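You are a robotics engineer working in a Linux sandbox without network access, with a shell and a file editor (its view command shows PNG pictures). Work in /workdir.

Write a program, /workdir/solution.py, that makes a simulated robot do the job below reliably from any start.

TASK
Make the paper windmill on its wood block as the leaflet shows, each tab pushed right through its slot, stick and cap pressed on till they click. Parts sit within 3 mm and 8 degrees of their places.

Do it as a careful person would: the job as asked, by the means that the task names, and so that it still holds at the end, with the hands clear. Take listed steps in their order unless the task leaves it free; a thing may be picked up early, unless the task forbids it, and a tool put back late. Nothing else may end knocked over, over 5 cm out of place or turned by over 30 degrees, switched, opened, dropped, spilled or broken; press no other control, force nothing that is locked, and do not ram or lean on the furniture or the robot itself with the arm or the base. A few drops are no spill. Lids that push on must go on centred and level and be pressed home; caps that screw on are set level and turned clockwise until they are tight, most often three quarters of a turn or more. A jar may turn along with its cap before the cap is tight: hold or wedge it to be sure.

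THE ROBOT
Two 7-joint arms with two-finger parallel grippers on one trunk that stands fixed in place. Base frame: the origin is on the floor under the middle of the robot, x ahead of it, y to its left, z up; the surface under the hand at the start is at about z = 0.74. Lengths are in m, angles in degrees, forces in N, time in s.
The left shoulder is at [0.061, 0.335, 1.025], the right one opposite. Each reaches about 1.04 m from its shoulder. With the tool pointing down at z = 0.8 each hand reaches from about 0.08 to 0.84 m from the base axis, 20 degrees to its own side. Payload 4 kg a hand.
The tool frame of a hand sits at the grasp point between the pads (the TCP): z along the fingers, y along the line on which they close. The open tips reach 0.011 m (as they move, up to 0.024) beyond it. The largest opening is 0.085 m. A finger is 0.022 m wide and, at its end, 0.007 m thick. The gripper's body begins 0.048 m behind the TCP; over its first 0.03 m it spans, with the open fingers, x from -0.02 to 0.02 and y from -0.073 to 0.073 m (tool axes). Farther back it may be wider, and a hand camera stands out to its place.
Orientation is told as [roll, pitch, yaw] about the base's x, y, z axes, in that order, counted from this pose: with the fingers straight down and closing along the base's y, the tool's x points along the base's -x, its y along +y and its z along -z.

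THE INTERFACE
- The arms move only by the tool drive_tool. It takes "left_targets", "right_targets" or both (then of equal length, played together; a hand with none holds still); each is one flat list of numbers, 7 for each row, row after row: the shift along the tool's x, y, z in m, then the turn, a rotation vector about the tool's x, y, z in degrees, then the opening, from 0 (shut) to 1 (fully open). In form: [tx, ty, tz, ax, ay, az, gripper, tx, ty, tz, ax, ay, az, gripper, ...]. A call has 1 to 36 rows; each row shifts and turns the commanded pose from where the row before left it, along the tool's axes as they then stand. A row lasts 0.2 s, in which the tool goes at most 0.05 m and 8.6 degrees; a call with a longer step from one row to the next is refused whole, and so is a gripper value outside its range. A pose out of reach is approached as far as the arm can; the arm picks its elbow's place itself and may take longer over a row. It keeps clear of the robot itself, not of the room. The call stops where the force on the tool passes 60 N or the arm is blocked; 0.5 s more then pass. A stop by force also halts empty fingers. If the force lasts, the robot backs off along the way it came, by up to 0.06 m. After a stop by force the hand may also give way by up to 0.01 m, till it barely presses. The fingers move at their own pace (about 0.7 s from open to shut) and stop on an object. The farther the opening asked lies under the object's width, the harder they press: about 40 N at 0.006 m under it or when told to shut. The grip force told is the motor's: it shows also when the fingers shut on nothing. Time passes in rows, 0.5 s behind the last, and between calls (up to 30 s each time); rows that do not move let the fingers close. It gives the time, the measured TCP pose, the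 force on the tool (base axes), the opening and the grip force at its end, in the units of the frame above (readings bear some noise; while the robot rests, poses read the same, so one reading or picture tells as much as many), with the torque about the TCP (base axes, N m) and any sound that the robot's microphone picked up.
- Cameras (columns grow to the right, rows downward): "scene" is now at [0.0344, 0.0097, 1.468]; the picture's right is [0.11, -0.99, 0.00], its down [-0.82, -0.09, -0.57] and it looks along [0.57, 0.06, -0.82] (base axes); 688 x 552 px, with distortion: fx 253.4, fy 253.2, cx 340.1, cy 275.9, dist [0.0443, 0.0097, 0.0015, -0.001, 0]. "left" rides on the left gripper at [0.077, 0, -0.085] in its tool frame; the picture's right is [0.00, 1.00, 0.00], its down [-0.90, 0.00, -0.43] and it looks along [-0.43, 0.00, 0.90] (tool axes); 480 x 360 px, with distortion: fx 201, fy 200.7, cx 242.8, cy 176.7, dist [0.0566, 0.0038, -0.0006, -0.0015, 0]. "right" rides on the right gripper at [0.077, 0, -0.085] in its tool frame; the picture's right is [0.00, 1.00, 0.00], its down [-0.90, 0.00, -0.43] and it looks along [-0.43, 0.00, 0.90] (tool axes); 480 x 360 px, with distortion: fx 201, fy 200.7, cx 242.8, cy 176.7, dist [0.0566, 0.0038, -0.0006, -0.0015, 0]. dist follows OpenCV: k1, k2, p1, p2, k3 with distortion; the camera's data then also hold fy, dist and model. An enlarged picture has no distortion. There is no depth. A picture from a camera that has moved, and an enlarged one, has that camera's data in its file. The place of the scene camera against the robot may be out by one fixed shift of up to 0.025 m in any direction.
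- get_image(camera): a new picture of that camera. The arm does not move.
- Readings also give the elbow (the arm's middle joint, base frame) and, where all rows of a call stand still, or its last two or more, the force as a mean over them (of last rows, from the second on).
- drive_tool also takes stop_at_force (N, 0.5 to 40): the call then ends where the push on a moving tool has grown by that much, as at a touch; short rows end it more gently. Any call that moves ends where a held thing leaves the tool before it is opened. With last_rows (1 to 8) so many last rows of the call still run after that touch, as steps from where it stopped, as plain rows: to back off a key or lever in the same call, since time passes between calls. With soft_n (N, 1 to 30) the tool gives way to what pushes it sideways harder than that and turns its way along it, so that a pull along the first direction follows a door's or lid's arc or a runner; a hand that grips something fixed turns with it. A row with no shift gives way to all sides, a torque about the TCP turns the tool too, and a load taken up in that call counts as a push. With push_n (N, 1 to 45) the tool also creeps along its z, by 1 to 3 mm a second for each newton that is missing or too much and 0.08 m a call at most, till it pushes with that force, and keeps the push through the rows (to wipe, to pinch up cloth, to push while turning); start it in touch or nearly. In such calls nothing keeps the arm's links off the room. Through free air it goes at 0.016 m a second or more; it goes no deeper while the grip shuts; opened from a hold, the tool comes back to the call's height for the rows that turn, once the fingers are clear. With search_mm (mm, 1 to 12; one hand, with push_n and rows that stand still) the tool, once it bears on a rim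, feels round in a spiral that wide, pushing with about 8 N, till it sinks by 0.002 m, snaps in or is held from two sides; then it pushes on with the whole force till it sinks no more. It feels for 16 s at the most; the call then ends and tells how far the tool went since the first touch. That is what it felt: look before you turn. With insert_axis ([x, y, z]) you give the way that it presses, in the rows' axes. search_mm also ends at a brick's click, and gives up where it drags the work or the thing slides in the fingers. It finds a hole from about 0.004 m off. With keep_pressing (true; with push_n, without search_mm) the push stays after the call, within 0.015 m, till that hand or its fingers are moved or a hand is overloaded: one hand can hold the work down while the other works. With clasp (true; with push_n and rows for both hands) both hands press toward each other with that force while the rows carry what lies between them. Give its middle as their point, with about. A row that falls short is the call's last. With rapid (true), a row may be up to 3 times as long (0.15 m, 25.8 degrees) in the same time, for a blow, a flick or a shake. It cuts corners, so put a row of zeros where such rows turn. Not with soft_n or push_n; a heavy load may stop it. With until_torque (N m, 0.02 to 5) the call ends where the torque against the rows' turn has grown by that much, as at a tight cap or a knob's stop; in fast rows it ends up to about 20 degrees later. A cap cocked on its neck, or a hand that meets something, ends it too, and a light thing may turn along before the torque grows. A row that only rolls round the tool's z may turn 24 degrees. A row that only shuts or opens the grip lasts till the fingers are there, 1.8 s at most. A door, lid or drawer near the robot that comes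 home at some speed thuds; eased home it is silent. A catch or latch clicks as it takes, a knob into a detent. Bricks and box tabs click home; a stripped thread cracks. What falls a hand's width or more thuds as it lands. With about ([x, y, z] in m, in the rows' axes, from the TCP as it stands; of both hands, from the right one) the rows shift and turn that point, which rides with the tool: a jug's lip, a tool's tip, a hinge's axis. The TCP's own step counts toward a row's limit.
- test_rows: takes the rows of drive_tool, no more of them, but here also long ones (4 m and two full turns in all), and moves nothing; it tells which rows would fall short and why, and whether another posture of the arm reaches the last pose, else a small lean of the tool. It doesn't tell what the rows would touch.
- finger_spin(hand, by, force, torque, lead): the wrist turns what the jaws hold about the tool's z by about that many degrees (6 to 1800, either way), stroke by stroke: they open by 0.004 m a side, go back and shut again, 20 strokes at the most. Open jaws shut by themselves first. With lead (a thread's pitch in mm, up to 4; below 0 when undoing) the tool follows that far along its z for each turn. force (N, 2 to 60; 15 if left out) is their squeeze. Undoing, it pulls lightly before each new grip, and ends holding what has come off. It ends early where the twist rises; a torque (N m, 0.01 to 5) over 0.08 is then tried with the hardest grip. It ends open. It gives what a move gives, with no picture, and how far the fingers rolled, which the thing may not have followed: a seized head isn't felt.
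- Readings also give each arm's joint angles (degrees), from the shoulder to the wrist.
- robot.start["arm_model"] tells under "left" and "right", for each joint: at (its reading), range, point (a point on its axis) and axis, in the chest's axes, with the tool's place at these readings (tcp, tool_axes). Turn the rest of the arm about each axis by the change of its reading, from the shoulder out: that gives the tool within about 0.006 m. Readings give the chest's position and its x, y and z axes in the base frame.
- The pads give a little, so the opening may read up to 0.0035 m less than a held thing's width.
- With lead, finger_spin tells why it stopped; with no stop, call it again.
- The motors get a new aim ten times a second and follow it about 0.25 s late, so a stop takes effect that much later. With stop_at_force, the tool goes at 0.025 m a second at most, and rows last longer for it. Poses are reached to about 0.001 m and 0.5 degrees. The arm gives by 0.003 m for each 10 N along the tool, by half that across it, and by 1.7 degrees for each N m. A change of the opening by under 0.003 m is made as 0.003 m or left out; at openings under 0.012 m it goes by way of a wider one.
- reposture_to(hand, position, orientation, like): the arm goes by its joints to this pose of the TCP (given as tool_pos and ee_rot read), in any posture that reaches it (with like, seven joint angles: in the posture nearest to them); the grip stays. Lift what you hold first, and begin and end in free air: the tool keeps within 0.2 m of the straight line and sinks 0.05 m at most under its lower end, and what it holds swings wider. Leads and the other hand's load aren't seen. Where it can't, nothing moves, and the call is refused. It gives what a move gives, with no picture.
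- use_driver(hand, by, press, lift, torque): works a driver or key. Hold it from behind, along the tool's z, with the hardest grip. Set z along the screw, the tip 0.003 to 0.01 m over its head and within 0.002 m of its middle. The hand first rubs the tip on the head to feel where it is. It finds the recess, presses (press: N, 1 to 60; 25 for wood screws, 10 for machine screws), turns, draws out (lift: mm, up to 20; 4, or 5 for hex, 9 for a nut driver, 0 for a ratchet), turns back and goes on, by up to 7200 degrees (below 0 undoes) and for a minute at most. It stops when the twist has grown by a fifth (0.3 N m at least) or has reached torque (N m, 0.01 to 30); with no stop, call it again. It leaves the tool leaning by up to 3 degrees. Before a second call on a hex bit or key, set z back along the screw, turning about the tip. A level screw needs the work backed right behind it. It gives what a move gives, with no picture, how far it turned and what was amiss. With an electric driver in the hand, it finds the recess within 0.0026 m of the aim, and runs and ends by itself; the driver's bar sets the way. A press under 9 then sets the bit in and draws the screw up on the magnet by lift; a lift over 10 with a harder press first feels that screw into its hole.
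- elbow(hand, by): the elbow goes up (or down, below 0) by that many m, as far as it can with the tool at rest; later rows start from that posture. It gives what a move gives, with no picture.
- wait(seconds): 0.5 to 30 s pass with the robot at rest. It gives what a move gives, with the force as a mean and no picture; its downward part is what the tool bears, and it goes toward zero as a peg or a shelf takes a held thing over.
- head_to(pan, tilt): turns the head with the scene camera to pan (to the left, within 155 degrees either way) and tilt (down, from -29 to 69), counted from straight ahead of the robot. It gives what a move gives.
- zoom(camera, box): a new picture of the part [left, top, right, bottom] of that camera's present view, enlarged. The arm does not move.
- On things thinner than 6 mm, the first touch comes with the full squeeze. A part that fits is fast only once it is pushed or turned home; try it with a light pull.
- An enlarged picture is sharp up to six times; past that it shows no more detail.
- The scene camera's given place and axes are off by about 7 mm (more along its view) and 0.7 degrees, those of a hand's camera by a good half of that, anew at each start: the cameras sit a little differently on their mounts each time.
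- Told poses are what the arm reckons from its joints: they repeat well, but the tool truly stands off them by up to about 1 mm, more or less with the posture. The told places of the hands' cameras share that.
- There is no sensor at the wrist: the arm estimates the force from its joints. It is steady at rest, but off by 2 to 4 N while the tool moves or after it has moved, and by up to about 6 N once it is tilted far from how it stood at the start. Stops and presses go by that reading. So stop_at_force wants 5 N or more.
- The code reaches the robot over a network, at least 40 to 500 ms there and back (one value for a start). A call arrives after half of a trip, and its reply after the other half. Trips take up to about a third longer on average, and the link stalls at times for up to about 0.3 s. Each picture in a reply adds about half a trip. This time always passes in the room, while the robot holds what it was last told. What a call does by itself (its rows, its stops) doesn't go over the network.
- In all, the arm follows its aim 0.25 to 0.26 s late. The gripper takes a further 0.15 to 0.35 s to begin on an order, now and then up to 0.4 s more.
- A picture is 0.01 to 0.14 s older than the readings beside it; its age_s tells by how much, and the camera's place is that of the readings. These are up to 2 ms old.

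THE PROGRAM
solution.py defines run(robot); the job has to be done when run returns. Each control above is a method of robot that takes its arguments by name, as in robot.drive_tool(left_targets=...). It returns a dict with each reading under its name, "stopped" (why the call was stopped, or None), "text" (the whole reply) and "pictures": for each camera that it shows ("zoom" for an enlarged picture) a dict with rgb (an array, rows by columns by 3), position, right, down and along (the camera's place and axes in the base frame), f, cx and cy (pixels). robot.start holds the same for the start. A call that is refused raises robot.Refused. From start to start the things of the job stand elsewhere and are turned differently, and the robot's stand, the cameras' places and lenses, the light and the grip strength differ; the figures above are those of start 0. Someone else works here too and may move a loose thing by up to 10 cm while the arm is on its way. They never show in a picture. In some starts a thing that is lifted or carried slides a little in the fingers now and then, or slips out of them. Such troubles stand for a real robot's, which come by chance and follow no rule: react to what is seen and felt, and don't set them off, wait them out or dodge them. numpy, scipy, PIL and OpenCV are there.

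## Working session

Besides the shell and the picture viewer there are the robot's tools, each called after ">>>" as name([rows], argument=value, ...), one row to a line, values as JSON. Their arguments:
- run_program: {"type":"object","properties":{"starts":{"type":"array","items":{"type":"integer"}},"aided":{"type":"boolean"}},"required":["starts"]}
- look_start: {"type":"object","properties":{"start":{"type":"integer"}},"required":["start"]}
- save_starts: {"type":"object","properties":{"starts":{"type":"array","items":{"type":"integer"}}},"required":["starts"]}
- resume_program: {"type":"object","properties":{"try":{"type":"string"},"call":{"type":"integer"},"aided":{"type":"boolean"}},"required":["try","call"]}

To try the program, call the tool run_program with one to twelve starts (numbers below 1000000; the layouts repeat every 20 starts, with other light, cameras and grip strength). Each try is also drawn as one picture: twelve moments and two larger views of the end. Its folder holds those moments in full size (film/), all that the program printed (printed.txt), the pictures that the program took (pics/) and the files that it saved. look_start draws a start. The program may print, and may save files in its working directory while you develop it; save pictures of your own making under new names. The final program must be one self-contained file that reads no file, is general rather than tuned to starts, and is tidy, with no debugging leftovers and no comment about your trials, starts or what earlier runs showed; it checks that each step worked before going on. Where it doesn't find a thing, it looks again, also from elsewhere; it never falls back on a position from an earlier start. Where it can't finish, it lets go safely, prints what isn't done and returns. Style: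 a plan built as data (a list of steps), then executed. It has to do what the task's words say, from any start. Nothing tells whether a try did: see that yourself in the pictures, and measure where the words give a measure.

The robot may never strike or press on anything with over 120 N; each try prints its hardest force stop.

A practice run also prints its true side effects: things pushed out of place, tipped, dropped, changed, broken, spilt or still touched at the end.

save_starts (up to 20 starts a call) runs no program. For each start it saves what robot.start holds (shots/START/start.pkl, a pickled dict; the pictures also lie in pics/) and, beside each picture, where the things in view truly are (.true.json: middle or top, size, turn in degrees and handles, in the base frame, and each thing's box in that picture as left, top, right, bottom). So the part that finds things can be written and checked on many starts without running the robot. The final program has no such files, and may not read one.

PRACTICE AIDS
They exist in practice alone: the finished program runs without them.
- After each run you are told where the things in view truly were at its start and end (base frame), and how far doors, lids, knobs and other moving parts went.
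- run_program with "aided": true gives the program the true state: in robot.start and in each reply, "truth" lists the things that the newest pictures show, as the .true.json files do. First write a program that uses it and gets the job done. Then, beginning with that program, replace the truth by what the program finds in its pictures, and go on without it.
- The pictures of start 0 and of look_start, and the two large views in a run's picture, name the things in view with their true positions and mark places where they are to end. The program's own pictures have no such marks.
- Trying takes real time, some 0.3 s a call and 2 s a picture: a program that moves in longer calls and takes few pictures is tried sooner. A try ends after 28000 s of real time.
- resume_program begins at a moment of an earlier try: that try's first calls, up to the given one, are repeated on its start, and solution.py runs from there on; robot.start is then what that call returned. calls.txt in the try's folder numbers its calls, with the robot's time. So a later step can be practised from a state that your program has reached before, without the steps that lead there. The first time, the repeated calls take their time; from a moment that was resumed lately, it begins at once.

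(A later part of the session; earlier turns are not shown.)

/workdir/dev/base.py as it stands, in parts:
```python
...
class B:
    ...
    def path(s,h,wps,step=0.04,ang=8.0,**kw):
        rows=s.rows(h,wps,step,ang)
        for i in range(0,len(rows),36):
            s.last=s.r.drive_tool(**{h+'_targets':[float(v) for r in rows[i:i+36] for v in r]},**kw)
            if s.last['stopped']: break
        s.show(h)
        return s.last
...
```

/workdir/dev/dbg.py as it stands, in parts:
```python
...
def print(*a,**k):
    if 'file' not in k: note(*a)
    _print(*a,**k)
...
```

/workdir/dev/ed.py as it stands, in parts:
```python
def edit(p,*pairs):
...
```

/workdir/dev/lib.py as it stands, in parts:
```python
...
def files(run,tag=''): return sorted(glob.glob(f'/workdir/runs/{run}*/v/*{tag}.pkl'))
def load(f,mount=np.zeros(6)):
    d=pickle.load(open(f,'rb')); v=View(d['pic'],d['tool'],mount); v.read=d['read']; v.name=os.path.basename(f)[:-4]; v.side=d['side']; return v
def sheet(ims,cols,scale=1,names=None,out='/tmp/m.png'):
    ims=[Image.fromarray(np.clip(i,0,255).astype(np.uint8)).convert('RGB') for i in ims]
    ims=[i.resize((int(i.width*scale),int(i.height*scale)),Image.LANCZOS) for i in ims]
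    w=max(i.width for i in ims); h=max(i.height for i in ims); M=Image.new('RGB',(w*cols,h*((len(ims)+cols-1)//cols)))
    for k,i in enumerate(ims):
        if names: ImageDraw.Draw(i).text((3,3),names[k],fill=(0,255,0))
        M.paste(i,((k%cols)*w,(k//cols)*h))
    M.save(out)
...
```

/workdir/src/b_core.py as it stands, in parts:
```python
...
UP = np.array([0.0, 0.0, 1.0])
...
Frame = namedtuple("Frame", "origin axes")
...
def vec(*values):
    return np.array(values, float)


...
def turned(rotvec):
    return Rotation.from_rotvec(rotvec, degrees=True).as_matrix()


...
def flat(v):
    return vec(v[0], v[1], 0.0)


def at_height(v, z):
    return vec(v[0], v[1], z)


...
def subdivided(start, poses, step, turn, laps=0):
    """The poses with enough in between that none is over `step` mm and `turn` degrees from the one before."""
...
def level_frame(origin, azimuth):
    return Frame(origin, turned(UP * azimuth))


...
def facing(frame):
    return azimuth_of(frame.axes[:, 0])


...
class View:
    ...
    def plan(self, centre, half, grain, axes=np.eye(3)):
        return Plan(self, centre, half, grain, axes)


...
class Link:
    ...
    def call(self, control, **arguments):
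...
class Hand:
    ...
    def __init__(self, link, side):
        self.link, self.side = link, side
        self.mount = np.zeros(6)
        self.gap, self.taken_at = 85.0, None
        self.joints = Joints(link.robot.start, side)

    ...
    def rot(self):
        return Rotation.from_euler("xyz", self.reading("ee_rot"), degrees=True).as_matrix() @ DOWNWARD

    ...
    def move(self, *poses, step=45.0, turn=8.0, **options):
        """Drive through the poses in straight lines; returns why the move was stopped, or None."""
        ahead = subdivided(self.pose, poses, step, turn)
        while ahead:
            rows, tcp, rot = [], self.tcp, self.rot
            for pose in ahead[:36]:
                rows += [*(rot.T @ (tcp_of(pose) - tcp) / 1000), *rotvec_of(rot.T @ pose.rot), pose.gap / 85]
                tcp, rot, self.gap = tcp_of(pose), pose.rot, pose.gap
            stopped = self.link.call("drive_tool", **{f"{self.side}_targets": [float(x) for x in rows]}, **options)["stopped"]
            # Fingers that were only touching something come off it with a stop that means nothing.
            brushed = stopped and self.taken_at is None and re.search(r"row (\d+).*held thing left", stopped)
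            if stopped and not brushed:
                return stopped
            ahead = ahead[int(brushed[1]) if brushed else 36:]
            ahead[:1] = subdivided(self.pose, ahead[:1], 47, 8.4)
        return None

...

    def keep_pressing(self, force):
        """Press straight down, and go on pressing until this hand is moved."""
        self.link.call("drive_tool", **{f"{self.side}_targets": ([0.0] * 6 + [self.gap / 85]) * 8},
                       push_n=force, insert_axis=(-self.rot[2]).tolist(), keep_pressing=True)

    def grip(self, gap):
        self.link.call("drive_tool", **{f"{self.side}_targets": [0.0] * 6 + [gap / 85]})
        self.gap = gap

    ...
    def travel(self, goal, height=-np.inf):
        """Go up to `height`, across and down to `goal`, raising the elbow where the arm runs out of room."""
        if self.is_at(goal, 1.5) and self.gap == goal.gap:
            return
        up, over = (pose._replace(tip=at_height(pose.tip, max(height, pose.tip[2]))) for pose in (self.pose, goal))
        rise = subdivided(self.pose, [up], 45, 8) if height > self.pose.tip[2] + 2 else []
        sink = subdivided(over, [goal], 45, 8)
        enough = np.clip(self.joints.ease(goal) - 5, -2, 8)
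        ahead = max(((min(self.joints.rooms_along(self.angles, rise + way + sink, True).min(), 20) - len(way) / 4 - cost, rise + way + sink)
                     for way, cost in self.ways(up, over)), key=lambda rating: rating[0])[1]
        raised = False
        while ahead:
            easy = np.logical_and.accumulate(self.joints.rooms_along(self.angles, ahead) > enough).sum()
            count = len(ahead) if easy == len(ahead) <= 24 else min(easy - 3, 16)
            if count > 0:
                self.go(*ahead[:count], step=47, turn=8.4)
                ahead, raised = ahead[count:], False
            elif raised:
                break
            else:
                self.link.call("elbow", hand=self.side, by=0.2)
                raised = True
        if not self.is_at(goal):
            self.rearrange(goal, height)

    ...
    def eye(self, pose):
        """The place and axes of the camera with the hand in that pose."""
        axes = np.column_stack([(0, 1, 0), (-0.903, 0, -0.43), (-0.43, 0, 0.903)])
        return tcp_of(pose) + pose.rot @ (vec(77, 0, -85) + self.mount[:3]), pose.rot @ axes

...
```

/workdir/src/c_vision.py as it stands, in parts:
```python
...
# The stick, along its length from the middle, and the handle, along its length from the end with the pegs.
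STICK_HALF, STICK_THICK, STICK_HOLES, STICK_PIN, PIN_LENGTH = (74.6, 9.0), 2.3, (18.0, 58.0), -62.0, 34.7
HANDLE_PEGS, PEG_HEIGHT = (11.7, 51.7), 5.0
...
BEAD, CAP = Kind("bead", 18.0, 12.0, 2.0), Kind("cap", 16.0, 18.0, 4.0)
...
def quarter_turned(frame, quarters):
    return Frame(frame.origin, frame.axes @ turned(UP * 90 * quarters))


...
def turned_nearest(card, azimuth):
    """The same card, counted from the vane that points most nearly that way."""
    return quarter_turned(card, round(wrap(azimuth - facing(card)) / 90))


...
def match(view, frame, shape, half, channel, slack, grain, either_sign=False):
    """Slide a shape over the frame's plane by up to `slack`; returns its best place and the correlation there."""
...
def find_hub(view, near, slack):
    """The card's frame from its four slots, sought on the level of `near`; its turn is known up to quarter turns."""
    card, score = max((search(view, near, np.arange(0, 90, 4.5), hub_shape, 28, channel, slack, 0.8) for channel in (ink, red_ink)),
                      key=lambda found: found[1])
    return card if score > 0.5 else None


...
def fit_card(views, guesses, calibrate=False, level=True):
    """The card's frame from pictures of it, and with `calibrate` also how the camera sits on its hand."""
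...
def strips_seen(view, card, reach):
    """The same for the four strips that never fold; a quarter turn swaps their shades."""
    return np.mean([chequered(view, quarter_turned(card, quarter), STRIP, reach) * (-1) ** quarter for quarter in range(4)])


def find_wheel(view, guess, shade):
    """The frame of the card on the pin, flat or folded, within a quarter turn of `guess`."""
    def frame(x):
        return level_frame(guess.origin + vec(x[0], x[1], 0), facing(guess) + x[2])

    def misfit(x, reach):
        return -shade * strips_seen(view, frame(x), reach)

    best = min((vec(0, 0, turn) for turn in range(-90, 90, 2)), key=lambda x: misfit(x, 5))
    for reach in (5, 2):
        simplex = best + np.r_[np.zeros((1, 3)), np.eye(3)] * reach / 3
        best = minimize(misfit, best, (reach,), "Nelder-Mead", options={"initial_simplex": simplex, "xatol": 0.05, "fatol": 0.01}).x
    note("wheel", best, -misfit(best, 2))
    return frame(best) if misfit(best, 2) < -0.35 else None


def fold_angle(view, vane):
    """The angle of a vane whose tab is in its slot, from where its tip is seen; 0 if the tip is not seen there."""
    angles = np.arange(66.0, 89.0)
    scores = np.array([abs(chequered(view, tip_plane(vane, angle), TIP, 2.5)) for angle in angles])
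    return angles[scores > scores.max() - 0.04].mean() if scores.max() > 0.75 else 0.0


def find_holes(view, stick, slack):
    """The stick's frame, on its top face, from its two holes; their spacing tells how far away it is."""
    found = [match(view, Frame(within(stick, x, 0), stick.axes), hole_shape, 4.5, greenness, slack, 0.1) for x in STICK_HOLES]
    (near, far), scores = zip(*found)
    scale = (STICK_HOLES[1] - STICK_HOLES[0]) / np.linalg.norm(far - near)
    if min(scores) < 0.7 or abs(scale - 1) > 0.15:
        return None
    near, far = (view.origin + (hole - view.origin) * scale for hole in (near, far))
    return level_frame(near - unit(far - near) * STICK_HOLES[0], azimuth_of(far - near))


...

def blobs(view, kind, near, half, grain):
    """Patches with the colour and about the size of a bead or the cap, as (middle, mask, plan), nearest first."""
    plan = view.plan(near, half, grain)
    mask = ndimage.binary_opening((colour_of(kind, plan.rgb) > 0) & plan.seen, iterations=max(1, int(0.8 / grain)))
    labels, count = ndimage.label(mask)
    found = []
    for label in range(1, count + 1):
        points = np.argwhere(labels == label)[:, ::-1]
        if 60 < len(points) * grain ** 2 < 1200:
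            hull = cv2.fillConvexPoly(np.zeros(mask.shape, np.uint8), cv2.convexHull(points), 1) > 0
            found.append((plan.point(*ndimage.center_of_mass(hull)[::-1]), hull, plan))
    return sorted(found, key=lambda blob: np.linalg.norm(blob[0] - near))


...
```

```bash
cd /workdir; python3 - <<'E'
exec(open('/workdir/dev/lib.py').read())
vs=[load(f) for f in files('031_start21') if os.path.basename(f)[:3] in('292','295','301','304')]
for v in vs:
    d={t['name']:t for t in v.read.get('truth',[])}; print(v.name,d['windmill card'],d['bamboo handle']['centre'])
sheet([v.rgb for v in vs],2,1,[v.name for v in vs])
E
grep -A14 "saved s14" runs/031_start21/notes.txt; tail -12 runs/031_start21/log.txt | sed 's/J \[.*\] E \[[^]]*\]//' | cut -c1-160
```

```text
292_s14 {'name': 'windmill card', 'centre': [0.475, -0.176, 0.805], 'size': [0.279, 0.279, 0.001], 'yaw': 20.0, 'tilt': 1, 'foot_top_z': [0.802, 0.808]} [0.475, -0.348, 0.791]
295_s15 {'name': 'windmill card', 'centre': [0.474, -0.174, 0.805], 'size': [0.279, 0.279, 0.001], 'yaw': 20.0, 'tilt': 2, 'foot_top_z': [0.8, 0.811]} [0.475, -0.348, 0.792]
301_s15 {'name': 'windmill card', 'centre': [0.473, -0.175, 0.806], 'size': [0.279, 0.279, 0.001], 'yaw': -46.0, 'tilt': 4, 'foot_top_z': [0.793, 0.819]} [0.475, -0.348, 0.791]
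304_s15 {'name': 'windmill card', 'centre': [0.473, -0.175, 0.806], 'size': [0.279, 0.279, 0.001], 'yaw': -46.0, 'tilt': 4, 'foot_top_z': [0.792, 0.819]} [0.475, -0.348, 0.791]
#292 == saved s14 t 532.9
#294 clamp [-1.51 -0.06 -1.11] [ 0.3 -3.1  9.8] 8.5
#295 wheel [-2.18  1.72 -0.07] 0.41
#295 to turn -64.22
#301 wheel [  1.14   1.59 -36.51] 0.33
#301 Trying to turn the wheel to stand as on the leaflet: the card on the pin was not found.
#302 wheel [  1.76   1.93 -37.12] 0.32
#302 Trying to turn the wheel to stand as on the leaflet: the card on the pin was not found.
#303 wheel [  1.36   1.96 -36.64] 0.33
#303 Trying to turn the wheel to stand as on the leaflet: the card on the pin was not found.
#304 wheel [  2.12   1.89 -37.2 ] 0.32
#304 Trying to turn the wheel to stand as on the leaflet: the card on the pin was not found.
#304 NOT DONE turn the wheel to stand as on the leaflet
287 s14 525.5 r 3 [ 525.8 -249.2  887.2] [-45.3, 0.2, -160.6] w 0.0 F [-0.1, -2.7, -0.6]  
288 s14 527.1 r 5 [ 522.9 -240.5  855.7] [-44.9, 0.0, -160.6] w 0.0 F [0.6, -2.2, -1.0]  
289 s14 529.7 r 10 [ 518.4 -230.2  856.8] [-44.8, 0.4, -160.8] w 0.0 F [1.7, -7.0, 0.7]  
290 s14 531.4 r 6 [ 522.6 -242.7  889.4] [-45.0, 0.0, -160.8] w 0.0 F [-0.4, -2.0, -1.8]  
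291 s14 532.9 r 4 [ 492.6 -251.5  917.5] [-30.1, 0.0, -159.9] w 0.0599 F [2.2, -1.7, -1.4]  
293 s15 534.4 l 3 [ 472.9 -171.3  831.8] [0.0, -29.9, -70.1] w 0.0085 F [-0.1, -1.3, 19.5]  
294 s15 536.6 l 8 [ 471.9 -170.6  832.3] [-0.3, -29.6, -69.9] w 0.0085 F [0.3, -3.1, 9.8]  
296 s15 538.5 r 5 [ 526.7 -271.   837.9] [-11.9, -0.3, -160.4] w 0.0 F [1.1, -0.4, 0.2]  
297 s15 539.4 r 2 [ 527.1 -270.3  824.2] [-11.9, -0.3, -160.4] w 0.0 F [0.9, -0.7, 0.3]  
298 s15 545.0 r 25 [ 408.9 -262.2  823. ] [-12.5, -0.2, 135.0] w 0.0 F [0.4, 0.5, -0.9]  
299 s15 546.2 r 3 [ 408.9 -262.   889.5] [-12.7, -0.1, 134.9] w 0.0 F [1.0, 0.2, -2.1]  
300 s15 549.1 r 11 [ 490.8 -250.1  916.5] [-29.8, -0.1, -159.8] w 0.0608 F [0.1, -2.0, -1.3]  
```

View /tmp/m.png

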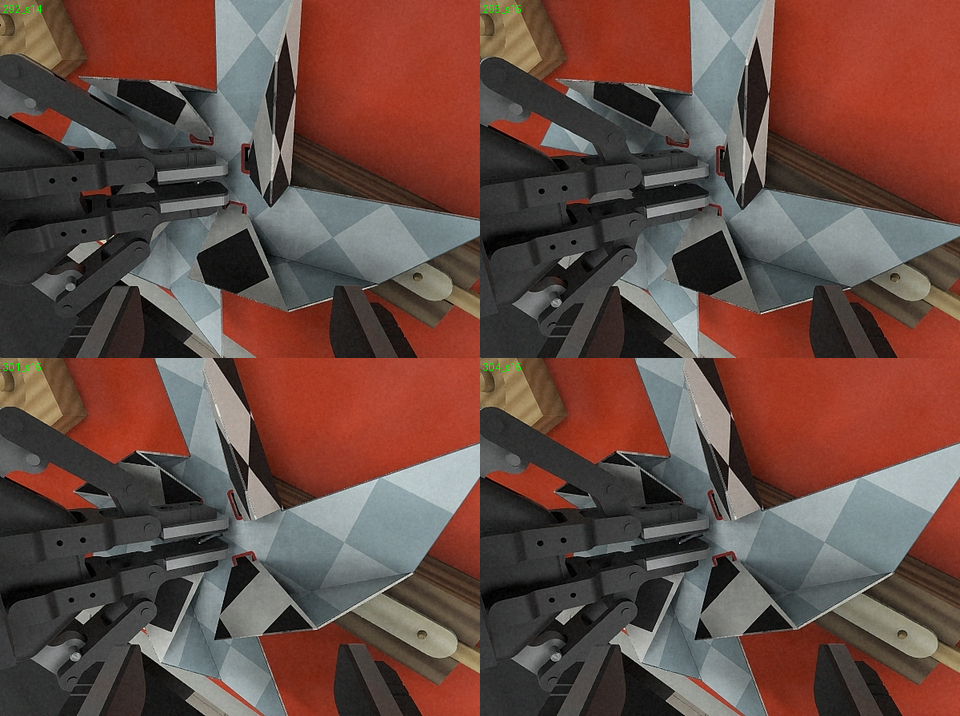

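```bash
cd /workdir; grep -A14 "saved s4" runs/031_start28/notes.txt; grep -h "card on pin\|card left" runs/031_start*/notes.txt; grep " s5 " runs/031_start28/log.txt | sed 's/J \[.*\] E \[[^]]*\]//' | cut -c1-160 | sed -n 8,24p; python3 - <<'E'
exec(open('/workdir/dev/lib.py').read())
vs=[load(f) for f in files('031_start28','s5')][1:6]
for v in vs:
    d={t['name']:t for t in v.read.get('truth',[])}; print(v.name,{k:(d[k]['centre'],d[k]['tilt']) for k in ('windmill card','bamboo handle','pinned stick') if k in d})
sheet([v.rgb for v in vs[:4]],2,1,[v.name for v in vs])
E
```

```text
#70 == saved s4 t 129.7
#72 card [ 0.42 -0.09 -0.41] -45.65
#78 pinch 1.1 [ 3.6 -0.7 -2.1]
#82 card in hand [ 0.45  3.16 -1.27] [-0.42 -0.18  1.72] [-0.43  2.68 10.16]
#84 card in hand [-0.13 -0.11 -0.16] [-0.02  0.01 -0.01] [-0.16 -0.23  4.7 ]
#88 card on pin [0.23 0.56 5.99] [ 3.44  0.13 -0.  ] [-0.6   0.7   0.25] [ 2.4 -0.7  0.5]
#89 Trying to put the card on the pin: the card did not go on the pin.
#93 Trying to put the card on the pin: the card was not found.
#95 Trying to put the card on the pin: the card was not found.
#96 Trying to put the card on the pin: the card was not found.
#96 NOT DONE put the card on the pin
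#74 card on pin [ 0.13 -0.1  -0.02] [-0.01  0.07  0.04] [-0.13 -0.45 -7.15] [ 0.3 -1.8  0.1]
#80 card left [-0.24 -0.69  0.07] [-0.04 -0.13 -0.2 ]
#81 card on pin [0.01 0.01 0.07] [ 0.05 -0.11  0.  ] [ 0.4  -0.16 -6.59] [-0.1 -1.6 -1. ]
#87 card left [ 0.26 -0.26 -0.01] [-0.02  0.11 -0.36]
#74 card on pin [-0.25  0.12  0.  ] [-0.13  0.07 -0.02] [ 0.02  0.02 -5.97] [-1.2  1.5 -1.2]
#80 card left [ 0.   -1.44  0.34] [-0.4   0.35 -0.36]
#72 card on pin [ 0.21  0.12 -0.08] [-0.19 -0.07 -0.06] [ 0.03 -0.06 -7.65] [ 2.  -1.2  2.8]
#78 card left [ 0.17 -1.06  0.14] [-0.15 -0.07 -0.51]
#80 card on pin [-0.23  0.26 -0.08] [ 0.03 -0.01 -0.  ] [-0.29  0.21 -6.79] [-0.2  2.3  1.5]
#86 card left [-0.05 -1.18 -0.  ] [ 0.01  0.01 -0.36]
#76 card on pin [-0.08 -0.08  0.16] [-0.02 -0.03  0.  ] [ 0.17 -0.08 -7.74] [ 4.4 -2.1  0.1]
#82 card left [ 1.03 -0.06  0.07] [-0.11  0.06 -0.95]
#76 card on pin [ 0.43 -0.01 -0.11] [ 0.05 -0.07  0.01] [ 0.4   0.3  -7.41] [ 1.3 -2.1  3. ]
#82 card left [ 0.68 -0.9  -0.1 ] [ 0.   -0.41 -0.2 ]
#75 card on pin [0.11 0.12 0.1 ] [ 0.24  0.18 -0.06] [-0.06  0.42 -7.86] [-1.9 -3.5 -3.7]
#81 card left [ 0.29 -0.29  0.23] [-0.09  0.14 -0.65]
#88 card on pin [0.23 0.56 5.99] [ 3.44  0.13 -0.  ] [-0.6   0.7   0.25] [ 2.4 -0.7  0.5]
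#76 card on pin [-0.28  0.13 -0.17] [ 0.03 -0.02 -0.  ] [-0.05 -0.12 -7.06] [ 1.8 -1.  -1.8]
#82 card left [ 0.52 -1.02  0.36] [-1.28  0.13 -0.87]
#80 card on pin [0.27 0.18 0.02] [ 0.01 -0.09 -0.  ] [ 0.56 -0.32 -6.9 ] [ 1.1  2.5 -1.2]
#86 card left [ 0.36 -0.86 -0.17] [ 0.11 -0.28 -0.42]
#75 card on pin [ 0.05 -0.23  0.35] [-0.01  0.14 -0.  ] [ 0.24 -0.52 -6.66] [-0.9 -2.4  0.7]
#81 card left [ 0.38 -0.36 -0.19] [-0.2  -0.05  0.1 ]
79 s5 147.2 r 5 [588.4  11.1 841.6] [-79.8, -0.1, -168.4] w 0.0011 F [2.9, -0.8, -2.1]  
80 s5 150.8 r 15 [ 567.3 -239.2  858.3] [-80.2, 0.2, -178.8] w 0.0011 F [2.5, -0.4, -1.2]  
81 s5 153.7 l 10 [ 528.5 -116.6  977.8] [0.1, 36.9, 100.2] w 0.0604 F [-0.7, 3.1, -0.1]  
83 s5 155.1 r 2 [ 567.6 -241.7  853.4] [-80.1, 0.2, -178.8] w 0.0011 F [3.6, -0.7, -1.1]  
85 s5 156.5 r 2 [ 568.8 -241.3  851.1] [-80.1, 0.2, -178.8] w 0.0011 F [2.3, -1.4, -0.9]  
86 s5 158.3 r 6 [ 567.2 -241.7  845.9] [-80.3, 0.1, -178.8] w 0.0015 F [1.6, -0.7, 0.4]  
87 s5 160.2 r 6 [ 567.  -241.4  842.4] [-80.3, 0.0, -178.8] w 0.0019 F [2.4, -0.7, 0.5]  
90 s5 162.3 r 1 [ 567.  -241.6  841.3] [-79.8, 0.0, -178.8] w 0.016 F [2.3, 0.0, -1.5]  
91 s5 163.6 r 3 [ 567.2 -241.2  885.2] [-79.7, 0.0, -178.8] w 0.016 F [2.9, -1.6, -2.9]  
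92 s5 165.8 l 8 [522.  145.  912.8] [-0.2, 25.2, 100.2] w 0.0851 F [0.8, 1.4, -0.9]  
94 s5 167.3 l 2 [524.1 143.5 913.4] [-0.2, 25.2, 99.8] w 0.0851 F [1.6, 1.4, -1.0]  
082_s5 {'windmill card': ([0.523, -0.122, 0.838], 10), 'bamboo handle': ([0.525, -0.298, 0.791], 0), 'pinned stick': ([0.525, -0.187, 0.81], 0)}
084_s5 {'windmill card': ([0.523, -0.125, 0.833], 10), 'bamboo handle': ([0.525, -0.298, 0.791], 0), 'pinned stick': ([0.525, -0.187, 0.81], 0)}
088_s5 {'windmill card': ([0.523, -0.124, 0.828], 6), 'bamboo handle': ([0.525, -0.297, 0.791], 0), 'pinned stick': ([0.525, -0.186, 0.809], 0)}
089_s5 {'windmill card': ([0.523, -0.124, 0.828], 6), 'bamboo handle': ([0.525, -0.297, 0.791], 0), 'pinned stick': ([0.525, -0.186, 0.809], 0)}
093_s5 {'windmill card': ([0.525, -0.125, 0.806], 0), 'bamboo handle': ([0.525, -0.298, 0.791], 0), 'pinned stick': ([0.525, -0.186, 0.809], 0)}
```

View /tmp/m.png

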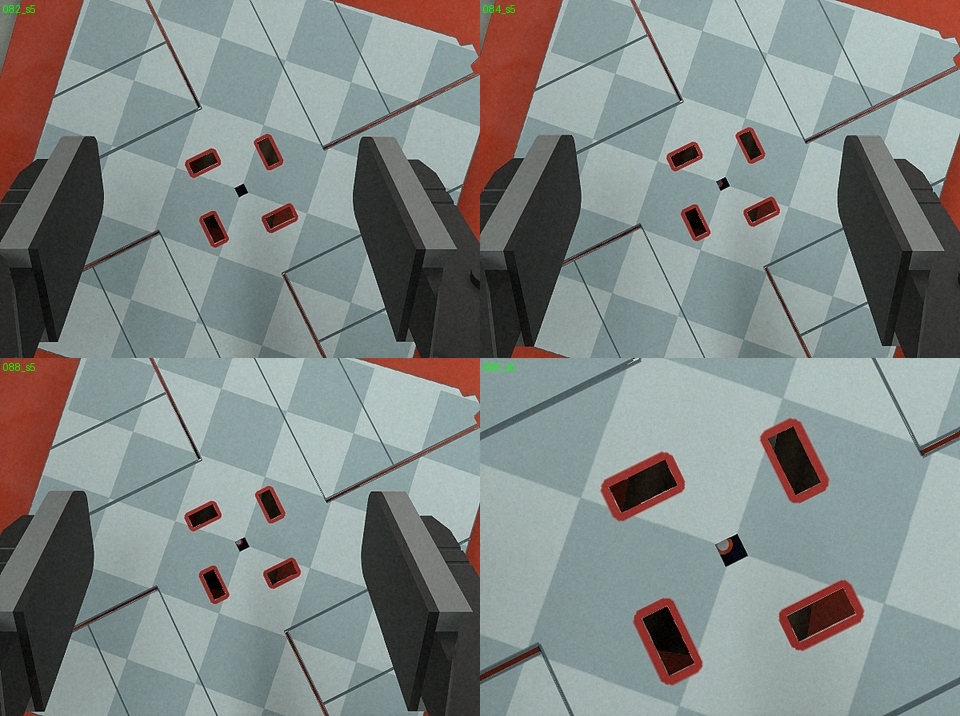

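```bash
cd /workdir
python3 - <<'E'
exec(open('/workdir/dev/lib.py').read())
note=lambda *a: None
ims=[]
for s in range(20,32):
    run='031_start%d'%s; d=pickle.load(open(f'runs/{run}/job_s4.pkl','rb')); m=d['_h']['left'][0]; pin=d['pin'][1]; C=Frame(*d['board'][1])
    t={t['name']:t for t in load(files(run,'s0')[0]).read['truth']}; tp=1000*np.array(t['windmill card']['centre'])+vec(0,-240,17.5)
    v=load(files(run,'s4')[-1],m); top=pin+UP*11; b=blobs(v,BEAD,top,16,0.2)[0][0]
    o=[]
    if os.path.exists(f'runs/{run}/job_s5.pkl'):
        v2=load(files(run,'s5')[-1],m); g=level_frame(pin+UP*13,-55); c=fit_card([v2],[turned_nearest(find_hub(v2,g.origin,25),-55)],level=False)[0]; o=c.origin-tp
    print(s,'board',C.origin-tp-vec(0,240,-17.5),'pin',pin-tp,'bead',(b-tp)[:2],'card',o)
    v3=load(files(run,'s3')[-1],m); P=v3.plan(pin,20,0.1); im=P.rgb.copy(); im[200,::4]=(0,255,0); im[::4,200]=(0,255,0); ims.append(im)
    P=v.plan(top,20,0.1); im=P.rgb.copy(); im[200,::4]=(0,255,0); im[::4,200]=(0,255,0); ims.append(im)
sheet([ims[i] for i in (0,1,2,3,16,17,18,19)],4,0.7)
E
```

```text
20 board [-0.71  0.82  0.45] pin [-1.1   2.03  0.25] bead [-1.15  1.8 ] card [-1.34  1.34 13.32]
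21 board [-0.54  1.13  0.27] pin [-0.8   1.98  0.07] bead [-0.69  1.75] card [-0.54  1.72 13.06]
22 board [0.5  0.08 0.51] pin [-0.37  1.35  0.31] bead [-1.21  0.18] card [-0.37 -0.09 13.65]
23 board [-0.68  0.37  0.61] pin [-1.01  1.54  0.41] bead [-0.93  1.49] card [-0.84  0.47 13.55]
24 board [-1.13  0.73  0.68] pin [-0.85  2.02  0.48] bead [-0.91  2.08] card [-0.9   0.84 13.48]
25 board [0.21 1.13 0.51] pin [-0.33  1.96  0.31] bead [0.46 2.3 ] card [ 0.7   1.9  13.38]
26 board [ 0.98 -1.    0.25] pin [ 1.3  -0.01  0.05] bead [1.38 0.11] card [ 1.98 -0.91 12.95]
27 board [-0.87  0.96  0.43] pin [-0.83  1.87  0.23] bead [-0.32  1.85] card [-0.54  1.59 13.46]
28 board [ 1.25 -0.01 -0.13] pin [ 1.1   1.   -0.33] bead [2.  0.7] card []
29 board [ 0.82 -0.88  0.38] pin [1.08 0.47 0.18] bead [1.87 0.09] card [ 1.6  -0.55 13.54]
30 board [1.3  1.53 0.36] pin [1.26 2.69 0.16] bead [0.85 1.63] card [ 1.62  1.83 12.98]
31 board [ 0.05 -0.52  0.71] pin [-0.41  0.43  0.51] bead [-1.32 -0.22] card [-0.03  0.08 13.31]
```

View /tmp/m.png

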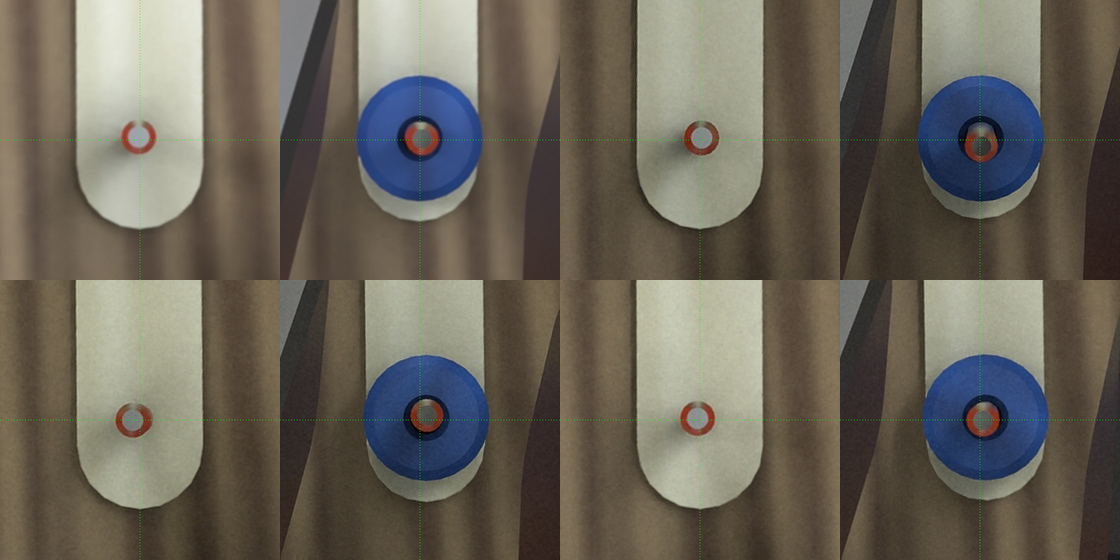

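```bash
cd /workdir; python3 - <<'E'
exec(open('/workdir/dev/lib.py').read())
note=lambda *a: None
def redness(rgb): return (rgb[..., 0] - rgb[..., 1]) / (rgb[..., 0] + rgb[..., 1] + 20)
def fp(view,foot):
    tip, score = match(view, level_frame(foot + UP * (PIN_LENGTH - 1), 0), lambda x, y: 0.4 - np.abs(np.hypot(x, y) - 1.6), 3.0, redness, 6, 0.1)
    return '%s %.2f'%((tip-foot)[:2],score)
ims=[]
for s in range(20,32):
    run='031_start%d'%s; d=pickle.load(open(f'runs/{run}/job_s4.pkl','rb')); m=d['_h']['left'][0]; pin=d['pin'][1]
    o=[]
    for tag in ('s3','s4','s5','s16','s17','s18'):
        fs=files(run,tag)
        if fs:
            v=load(fs[-1],m); o.append(fp(v,pin))
            if s in(22,26): ims.append(v.plan(pin+UP*34,12,0.1).rgb)
    print(s,*o,sep=' | ')
sheet(ims,6,0.8)
E
```

```text
20 | [-0.05 -0.22] 0.86 | [-0.12 -0.36] 0.77 | [ 0.   -0.25] 0.49
21 | [ 0.05 -0.3 ] 0.86 | [ 0.14 -0.42] 0.81 | [ 5.23 -5.25] 0.40
22 | [ 0.17 -0.12] 0.86 | [-0.66 -1.04] 0.79 | [-0.12 -0.78] 0.42 | [-1.   -0.63] 0.40 | [-0.57 -1.39] 0.58 | [-1.91  3.29] 0.32
23 | [-0.08 -0.24] 0.86 | [ 0.16 -0.1 ] 0.76 | [ 0.34 -0.76] 0.51 | [-0.6 -0.6] 0.33 | [ 0.37 -0.6 ] 0.59 | [-5.88  0.43] 0.28
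24 | [-0.07 -0.31] 0.87 | [-0.17 -0.18] 0.81 | [ 0.3  -0.81] 0.44 | [-5.07  5.06] 0.40 | [-0.43 -0.51] 0.60 | [5.64 1.33] 0.28
25 | [-0.   -0.25] 0.87 | [0.73 0.15] 0.77 | [ 1.11 -0.06] 0.53 | [-0.24 -0.12] 0.45 | [ 0.02 -0.74] 0.63 | [0. 0.] 0.00
26 | [-0.22 -0.28] 0.89 | [-0.06  0.16] 0.78 | [ 0.79 -0.11] 0.41 | [ 0.35 -0.39] 0.38 | [ 0.34 -0.46] 0.63 | [-5.61  1.24] 0.28
27 | [ 0.01 -0.24] 0.86 | [ 0.68 -0.18] 0.78 | [ 0.13 -0.31] 0.46 | [-1.38 -0.37] 0.40 | [-0.72 -0.41] 0.60 | [-0.93  4.7 ] 0.29
28 | [-0.32 -0.23] 0.85 | [ 0.62 -0.35] 0.81 | [0. 0.] 0.00
29 | [-0.04 -0.32] 0.88 | [0.85 0.06] 0.79 | [ 0.77 -0.21] 0.36
30 | [-0.19 -0.37] 0.89 | [-0.59 -0.8 ] 0.80 | [ 0.62 -0.3 ] 0.39 | [ 0.18 -0.61] 0.37 | [ 0.35 -0.72] 0.61 | [-5.8   0.81] 0.29
31 | [-0.17 -0.27] 0.88 | [-0.7  -0.46] 0.81 | [ 0.24 -0.36] 0.50 | [-0.14 -0.42] 0.35 | [-0.01 -0.13] 0.62 | [0. 0.] 0.00
```

View /tmp/m.png

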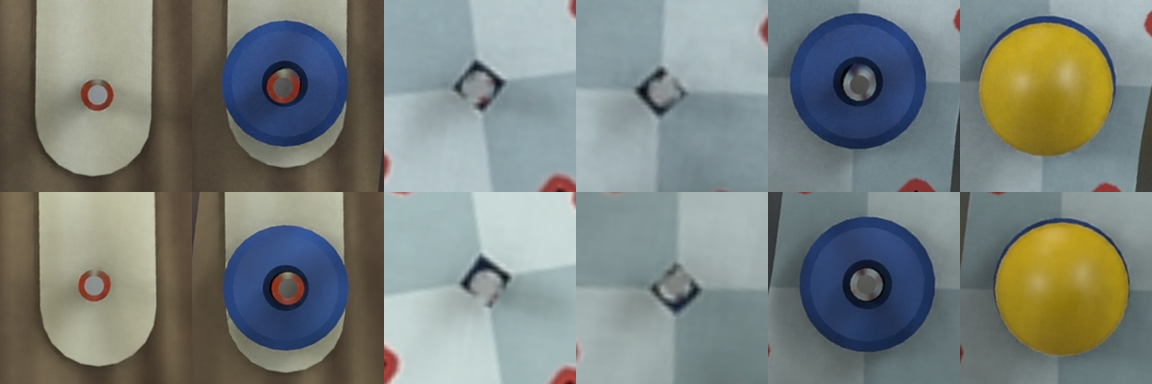

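```bash
cd /workdir; grep -A70 "saved s6" runs/031_start20/notes.txt | cut -c1-150 | tail -52; tail -30 runs/031_start20/log.txt | sed 's/J \[.*\] E \[[^]]*\]//' | cut -c1-210
```

```text
#96 to turn -16.7
#102 wheel [-0.12  0.15 -9.88] 0.56
#102 to turn 1.53
#104 clamp [ 1.26  0.89 -2.12] [-2.9  9.3 21.6] 8.4
#105 wheel [-0.74 -0.19  0.59] 0.52
#107 A 7.8 119.3 tilt 4 F 3.4 clicks 1
#110 B 83.3 53.3 tilt 8 F 7.8 clicks 1
#111 C- 40.0 57.8 tilt 3 F 1.6 clicks 1
#112 C 49.4 143.5 tilt 3 F 2.3 clicks 1
#113 ((66, 155, 22) 64.5 155.0 tilt 3 F 3.2 clicks 1
#114 ((69, 153.5, 2 65.0 154.5 tilt 5 F 5.3 clicks 1
#115 ((72, 152.5, 1 71.3 153.3 tilt 4 F 5.8 clicks 2
#119 seat 46.0 72.3 153.2 tilt 12 F 4.5 clicks 2
#122 wheel [ 0.13 -0.51  0.3 ] 0.46
#122 seen 76.0 72.6 153.1 tilt 3 F 4.3 clicks 2
#125 seat 43.5 76.2 152.0 tilt 13 F 5.7 clicks 2
#128 wheel [0.27 0.37 0.27] 0.46
#128 seen 0.0 78.0 151.5 tilt 3 F 3.8 clicks 2
#128 Trying to fold vane 1 and push its tab through its slot: the tab has come out of its slot.
#130 clamp [ 0.64  0.89 -2.03] [-0.6  4.4 10.2] 8.4
#131 wheel [-0.87  0.02 -0.13] 0.48
#131 to turn 0.5
#133 clamp [ 0.13  0.1  -2.26] [-0.4  7.6 22.5] 8.8
#134 wheel [-0.1  -0.39 -0.42] 0.48
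#136 B 77.9 151.4 tilt 5 F 6.3 clicks 2
#137 C- 77.9 151.4 tilt 3 F 0.9 clicks 2
#138 C 77.6 151.4 tilt 1 F 2.9 clicks 2
#139 ((66, 155, 22) 77.6 151.6 tilt 1 F 2.1 clicks 2
#140 ((69, 153.5, 2 77.6 151.6 tilt 2 F 4.1 clicks 2
#141 ((72, 152.5, 1 77.6 151.6 tilt 2 F 5.1 clicks 2
#142 ((75, 152, 16) 77.6 151.6 tilt 3 F 5.4 clicks 2
#143 ((78, 151.5, 1 77.6 151.7 tilt 3 F 5.9 clicks 2
#144 ((80, 152, 14) 77.6 151.6 tilt 3 F 9.0 clicks 2
#145 Trying to fold vane 1 and push its tab through its slot: the tab did not click into its slot.
#148 clamp [-0.04  0.17 -1.95] [ 0.4  5.  10.4] 8.4
#150 wheel [-0.21 -0.34  0.37] 0.52
#150 to turn 0.55
#152 clamp [-0.07 -0.2  -2.11] [-1.6  6.  20.3] 8.8
#153 wheel [ 0.08 -0.27  0.42] 0.49
#156 seat 43.5 78.0 151.5 tilt 9 F 9.4 clicks 2
#157    call 157 stopped in row 4 (left hand): the force on the tool passed its limit at 60 N (the readings
#157 Trying to fold vane 1 and push its tab through its slot: the right hand was stopped on its way: stopped in row 4 (left hand): the force on the to
#160 clamp [ 0.76 -0.78 -1.46] [-2.4  1.9 10.3] 8.4
#162 wheel [1.35 0.71 1.37] 0.52
#162 to turn -1.23
#164 clamp [ 0.81 -0.58 -2.05] [-1.6  6.1 22.1] 8.4
#166 wheel [-0.05 -0.12 -0.25] 0.49
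#169 seat 43.5 78.2 151.3 tilt 9 F 7.4 clicks 2
#172 wheel [-0.65  0.24  0.38] 0.47
#172 seen 0.0 78.2 151.3 tilt 2 F 3.5 clicks 2
#172 Trying to fold vane 1 and push its tab through its slot: the tab has come out of its slot.
#172 NOT DONE fold vane 1 and push its tab through its slot
138 s7 236.1 r 17 [ 560.8 -129.6  845.6] [-33.3, 0.0, -161.0] w 0.0168 F [0.3, 1.8, -2.2]  
139 s7 238.5 r 9 [ 555.1 -115.7  834.7] [-21.7, -0.1, -161.0] w 0.0168 F [2.0, -0.5, -0.4]  
140 s7 239.4 r 2 [ 554.9 -114.7  835.4] [-20.1, 0.0, -161.0] w 0.0168 F [3.6, -0.6, -1.9]  
141 s7 240.4 r 2 [ 553.8 -113.3  836.2] [-17.8, 0.3, -161.0] w 0.0168 F [1.8, -3.7, -3.0]  
142 s7 242.1 r 2 [ 553.9 -112.3  836.2] [-15.9, -0.1, -160.5] w 0.0171 F [2.8, -4.3, -1.8]  
143 s7 243.1 r 2 [ 553.6 -111.8  836.6] [-14.9, -0.1, -161.0] w 0.0171 F [3.3, -4.9, 0.5]  
144 s7 244.2 r 3 [ 553.6 -110.8  836.4] [-14.0, 0.1, -161.1] w 0.0171 F [3.6, -8.0, 2.2]  
145 s7 248.0 r 8 [ 558.3 -124.6  882.6] [-14.3, 0.0, -161.1] w 0.0343 F [2.0, 1.1, -4.6]  
146 s7 249.0 r 2 [ 557.8 -125.4  903.7] [-14.3, 0.0, -161.0] w 0.0343 F [1.0, 1.4, -4.0]  
147 s7 250.3 l 3 [523.6 -70.4 831.5] [-0.6, -29.4, -70.0] w 0.0084 F [-0.8, 6.2, 16.4]  
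148 s7 252.5 l 8 [523.2 -70.4 831.7] [-0.5, -29.3, -69.9] w 0.0084 F [0.4, 5.0, 10.4]  
149 s7 254.2 r 3 [ 538.1 -154.3  916.8] [-30.1, 0.2, -160.0] w 0.0605 F [3.1, 0.9, -3.3]  
151 s7 255.8 l 3 [521.1 -66.  831.2] [0.3, -39.9, -70.1] w 0.0084 F [0.2, 2.8, 7.4]  
152 s7 258.0 l 8 [521.1 -66.2 830.4] [0.7, -40.4, -70.4] w 0.0088 F [-1.6, 6.0, 20.3]  
154 s7 259.4 r 3 [ 576.  -151.1  886.3] [-44.8, 0.1, -160.0] w 0.0 F [0.5, 1.5, -2.6]  
155 s7 261.0 r 5 [ 571.5 -140.7  855.1] [-45.0, -0.4, -160.5] w 0.0 F [1.4, -0.8, -2.0]  
156 s7 263.8 r 11 [ 568.6 -129.6  857.9] [-44.9, 0.3, -160.4] w 0.0 F [4.2, -8.4, -0.1]  
157 s7 265.0 r 6 [ 568.2 -132.3  860.3] [-45.1, -0.2, -159.8] w 0.0 F [1.7, -0.5, -2.7]  stopped in row 4 (left hand): the force on the tool passed its limit at 60 N (the readings are from after the stop); the 
158 s7 265.9 r 2 [ 568.7 -132.4  898.9] [-45.0, -0.2, -159.8] w 0.0 F [0.5, -0.3, -1.8]  
159 s7 267.3 l 3 [523.  -71.1 832.9] [-0.3, -29.8, -70.0] w 0.0084 F [-0.7, 0.7, -0.5]  
160 s7 269.5 l 8 [523.7 -71.1 832. ] [0.1, -30.2, -70.2] w 0.0084 F [-2.4, 1.9, 10.3]  
161 s7 270.7 r 3 [ 538.3 -155.   916.1] [-30.2, 0.2, -160.0] w 0.0605 F [-0.1, -1.2, -2.7]  
163 s7 272.2 l 3 [521.9 -66.4 831.3] [0.2, -40.0, -70.0] w 0.0084 F [0.9, 2.9, 5.5]  
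164 s7 274.4 l 8 [522.  -66.5 830.4] [0.6, -40.6, -70.4] w 0.0084 F [-1.6, 6.1, 22.1]  
165 s7 275.4 r 2 [ 539.5 -154.5  916.8] [-29.7, 0.1, -159.9] w 0.0605 F [2.2, -1.2, -3.5]  
167 s7 276.8 r 3 [ 578.1 -149.1  886.3] [-45.4, -0.4, -158.9] w 0.0 F [1.0, -1.0, -1.3]  
168 s7 278.4 r 5 [ 575.2 -139.7  855.3] [-44.9, 0.1, -159.3] w 0.0 F [2.3, 0.5, -4.9]  
169 s7 281.2 r 11 [ 569.6 -127.9  857.6] [-44.7, 0.2, -159.0] w 0.0 F [4.1, -6.0, 1.6]  
170 s7 283.0 r 6 [ 574.9 -141.3  890.1] [-44.8, -0.3, -158.9] w 0.0 F [-0.1, 1.8, -2.7]  
171 s7 284.6 r 4 [ 539.6 -155.2  916.5] [-30.3, 0.0, -159.9] w 0.0595 F [2.6, 0.6, -2.3]  
```

```bash
cd /workdir; cp -r src /tmp/src_031; cat dev/ed.py; python3 - <<'E'
exec(open('/workdir/dev/ed.py').read())
edit('src/b_core.py',
("""        self.gap, self.taken_at = 85.0, None
""","""        self.gap, self.taken_at, self.pressing = 85.0, None, False
"""),
("""        ahead = subdivided(self.pose, poses, step, turn)
""","""        ahead, self.pressing = subdivided(self.pose, poses, step, turn), False
"""),
(('    def keep_pressing(self','    def grip(self'),'''    def press(self, force, keep=False, rows=8):
        """Press straight down; with `keep`, go on pressing until this hand is moved."""
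        self.link.call("drive_tool", **{f"{self.side}_targets": ([0.0] * 6 + [self.gap / 85]) * rows},
                       push_n=force, insert_axis=(-self.rot[2]).tolist(), keep_pressing=keep)
        self.pressing = keep

'''),
("""        sink = subdivided(over, [goal], 45, 8)
""","""        sink = subdivided(over, [goal, goal], 45, 8)
"""))
edit('src/c_vision.py',
(('def find_wheel(','def fold_angle('),'''def find_wheel(view, guess, shade):
    """The frame of the card on the pin, flat or folded and perhaps a little tilted, within a quarter turn of `guess`."""
    def frame(x):
        return Frame(guess.origin + flat(x), turned(flat(x[2:])) @ turned(UP * (facing(guess) + x[4])))

    def misfit(x, reach=2):
        return -shade * strips_seen(view, frame(x), reach)

    def fit(tilt):
        x = min((vec(0, 0, *tilt, turn) for turn in range(-90, 90, 2)), key=lambda x: misfit(x, 6))
        for reach in (6, 2):
            simplex = x + np.r_[np.zeros((1, 5)), np.eye(5)] * reach / 3
            x = minimize(misfit, x, (reach,), "Nelder-Mead", options={"initial_simplex": simplex, "xatol": 0.05, "fatol": 0.01}).x
        return x

    best = min(map(fit, ((0, 0), (3, 0), (-3, 0), (0, 3), (0, -3))), key=misfit)
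    note("wheel", best, -misfit(best))
    return frame(best) if misfit(best) < -0.28 else None


'''),
("def find_holes(",'''def fold_angles(view, wheel):
    return np.array([fold_angle(view, quarter_turned(wheel, number)) for number in range(4)])


def find_holes('''),
("def blobs(",'''def find_pin_in_bead(view, foot):
    """The foot of the pin, from its bright tip over the dark hole of a bead."""
    def shape(x, y):
        return 2.0 - np.hypot(x, y)

    tip, score = match(view, level_frame(foot + UP * (PIN_LENGTH - 1), 0), shape, 3.0, brightness, 3.5, 0.1)
    note("pin in bead", tip - foot, score)
    return at_height(tip, foot[2]) if score > 0.55 else None


def blobs('''),
("74.6, 9.0), 2.3, (18.0, 58.0), -62.0","74.6, 9.0), 2.3, (18.0, 58.0), -61.75"))
E
python3 - <<'E'
exec(open('/workdir/dev/lib.py').read())
note=lambda *a: print('   ',a[1][:2],round(a[2],2),end='')
for s in range(20,32):
    run='031_start%d'%s; d=pickle.load(open(f'runs/{run}/job_s4.pkl','rb')); m=d['_h']['left'][0]; pin=d['pin'][1]
    for tag in ('s4','s17'):
        fs=files(run,tag)
        if fs: v=load(fs[-1],m); find_pin_in_bead(v,pin); print(' bead',(blobs(v,BEAD,pin+UP*(11 if tag=='s4' else 24),16,0.2)[0][0]-pin)[:2],end='')
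    print()
E
```

```text
def edit(p,*pairs):
    s=open(p).read()
    for a,b in pairs:
        if isinstance(a,tuple):
            i=s.index(a[0]); j=s.index(a[1],i) if a[1] else len(s); s=s[:i]+b+s[j:]
        else:
            assert s.count(a)==1,(p,a,s.count(a)); s=s.replace(a,b)
    open(p,'w').write(s)
    [-0.13 -0.51] 0.88 bead [-0.06 -0.23]
    [ 0.18 -0.57] 0.79 bead [ 0.12 -0.23]
    [-0.59 -1.17] 0.87 bead [-0.84 -1.18]    [-0.56 -1.43] 0.86 bead [-0.89 -1.54]
    [ 0.08 -0.22] 0.86 bead [ 0.08 -0.04]    [ 0.33 -0.51] 0.89 bead [ 0.42 -0.18]
    [-0.13 -0.33] 0.73 bead [-0.06  0.07]    [-0.45 -0.57] 0.86 bead [-0.66 -0.41]
    [0.69 0.01] 0.9 bead [0.79 0.34]    [ 0.07 -0.88] 0.91 bead [ 0.24 -0.68]
    [-0.01  0.07] 0.9 bead [0.08 0.12]    [ 0.3  -0.44] 0.92 bead [ 0.52 -0.4 ]
    [ 0.68 -0.39] 0.75 bead [ 0.51 -0.02]    [-0.78 -0.54] 0.85 bead [-0.5 -0.6]
    [ 0.62 -0.51] 0.89 bead [ 0.91 -0.29]
    [ 0.86 -0.09] 0.9 bead [ 0.79 -0.38]
    [-0.58 -0.89] 0.81 bead [-0.42 -1.06]    [ 0.32 -0.76] 0.88 bead [ 0.55 -0.74]
    [-0.63 -0.6 ] 0.78 bead [-0.91 -0.65]    [ 0.11 -0.15] 0.9 bead [ 0.13 -0.11]
```

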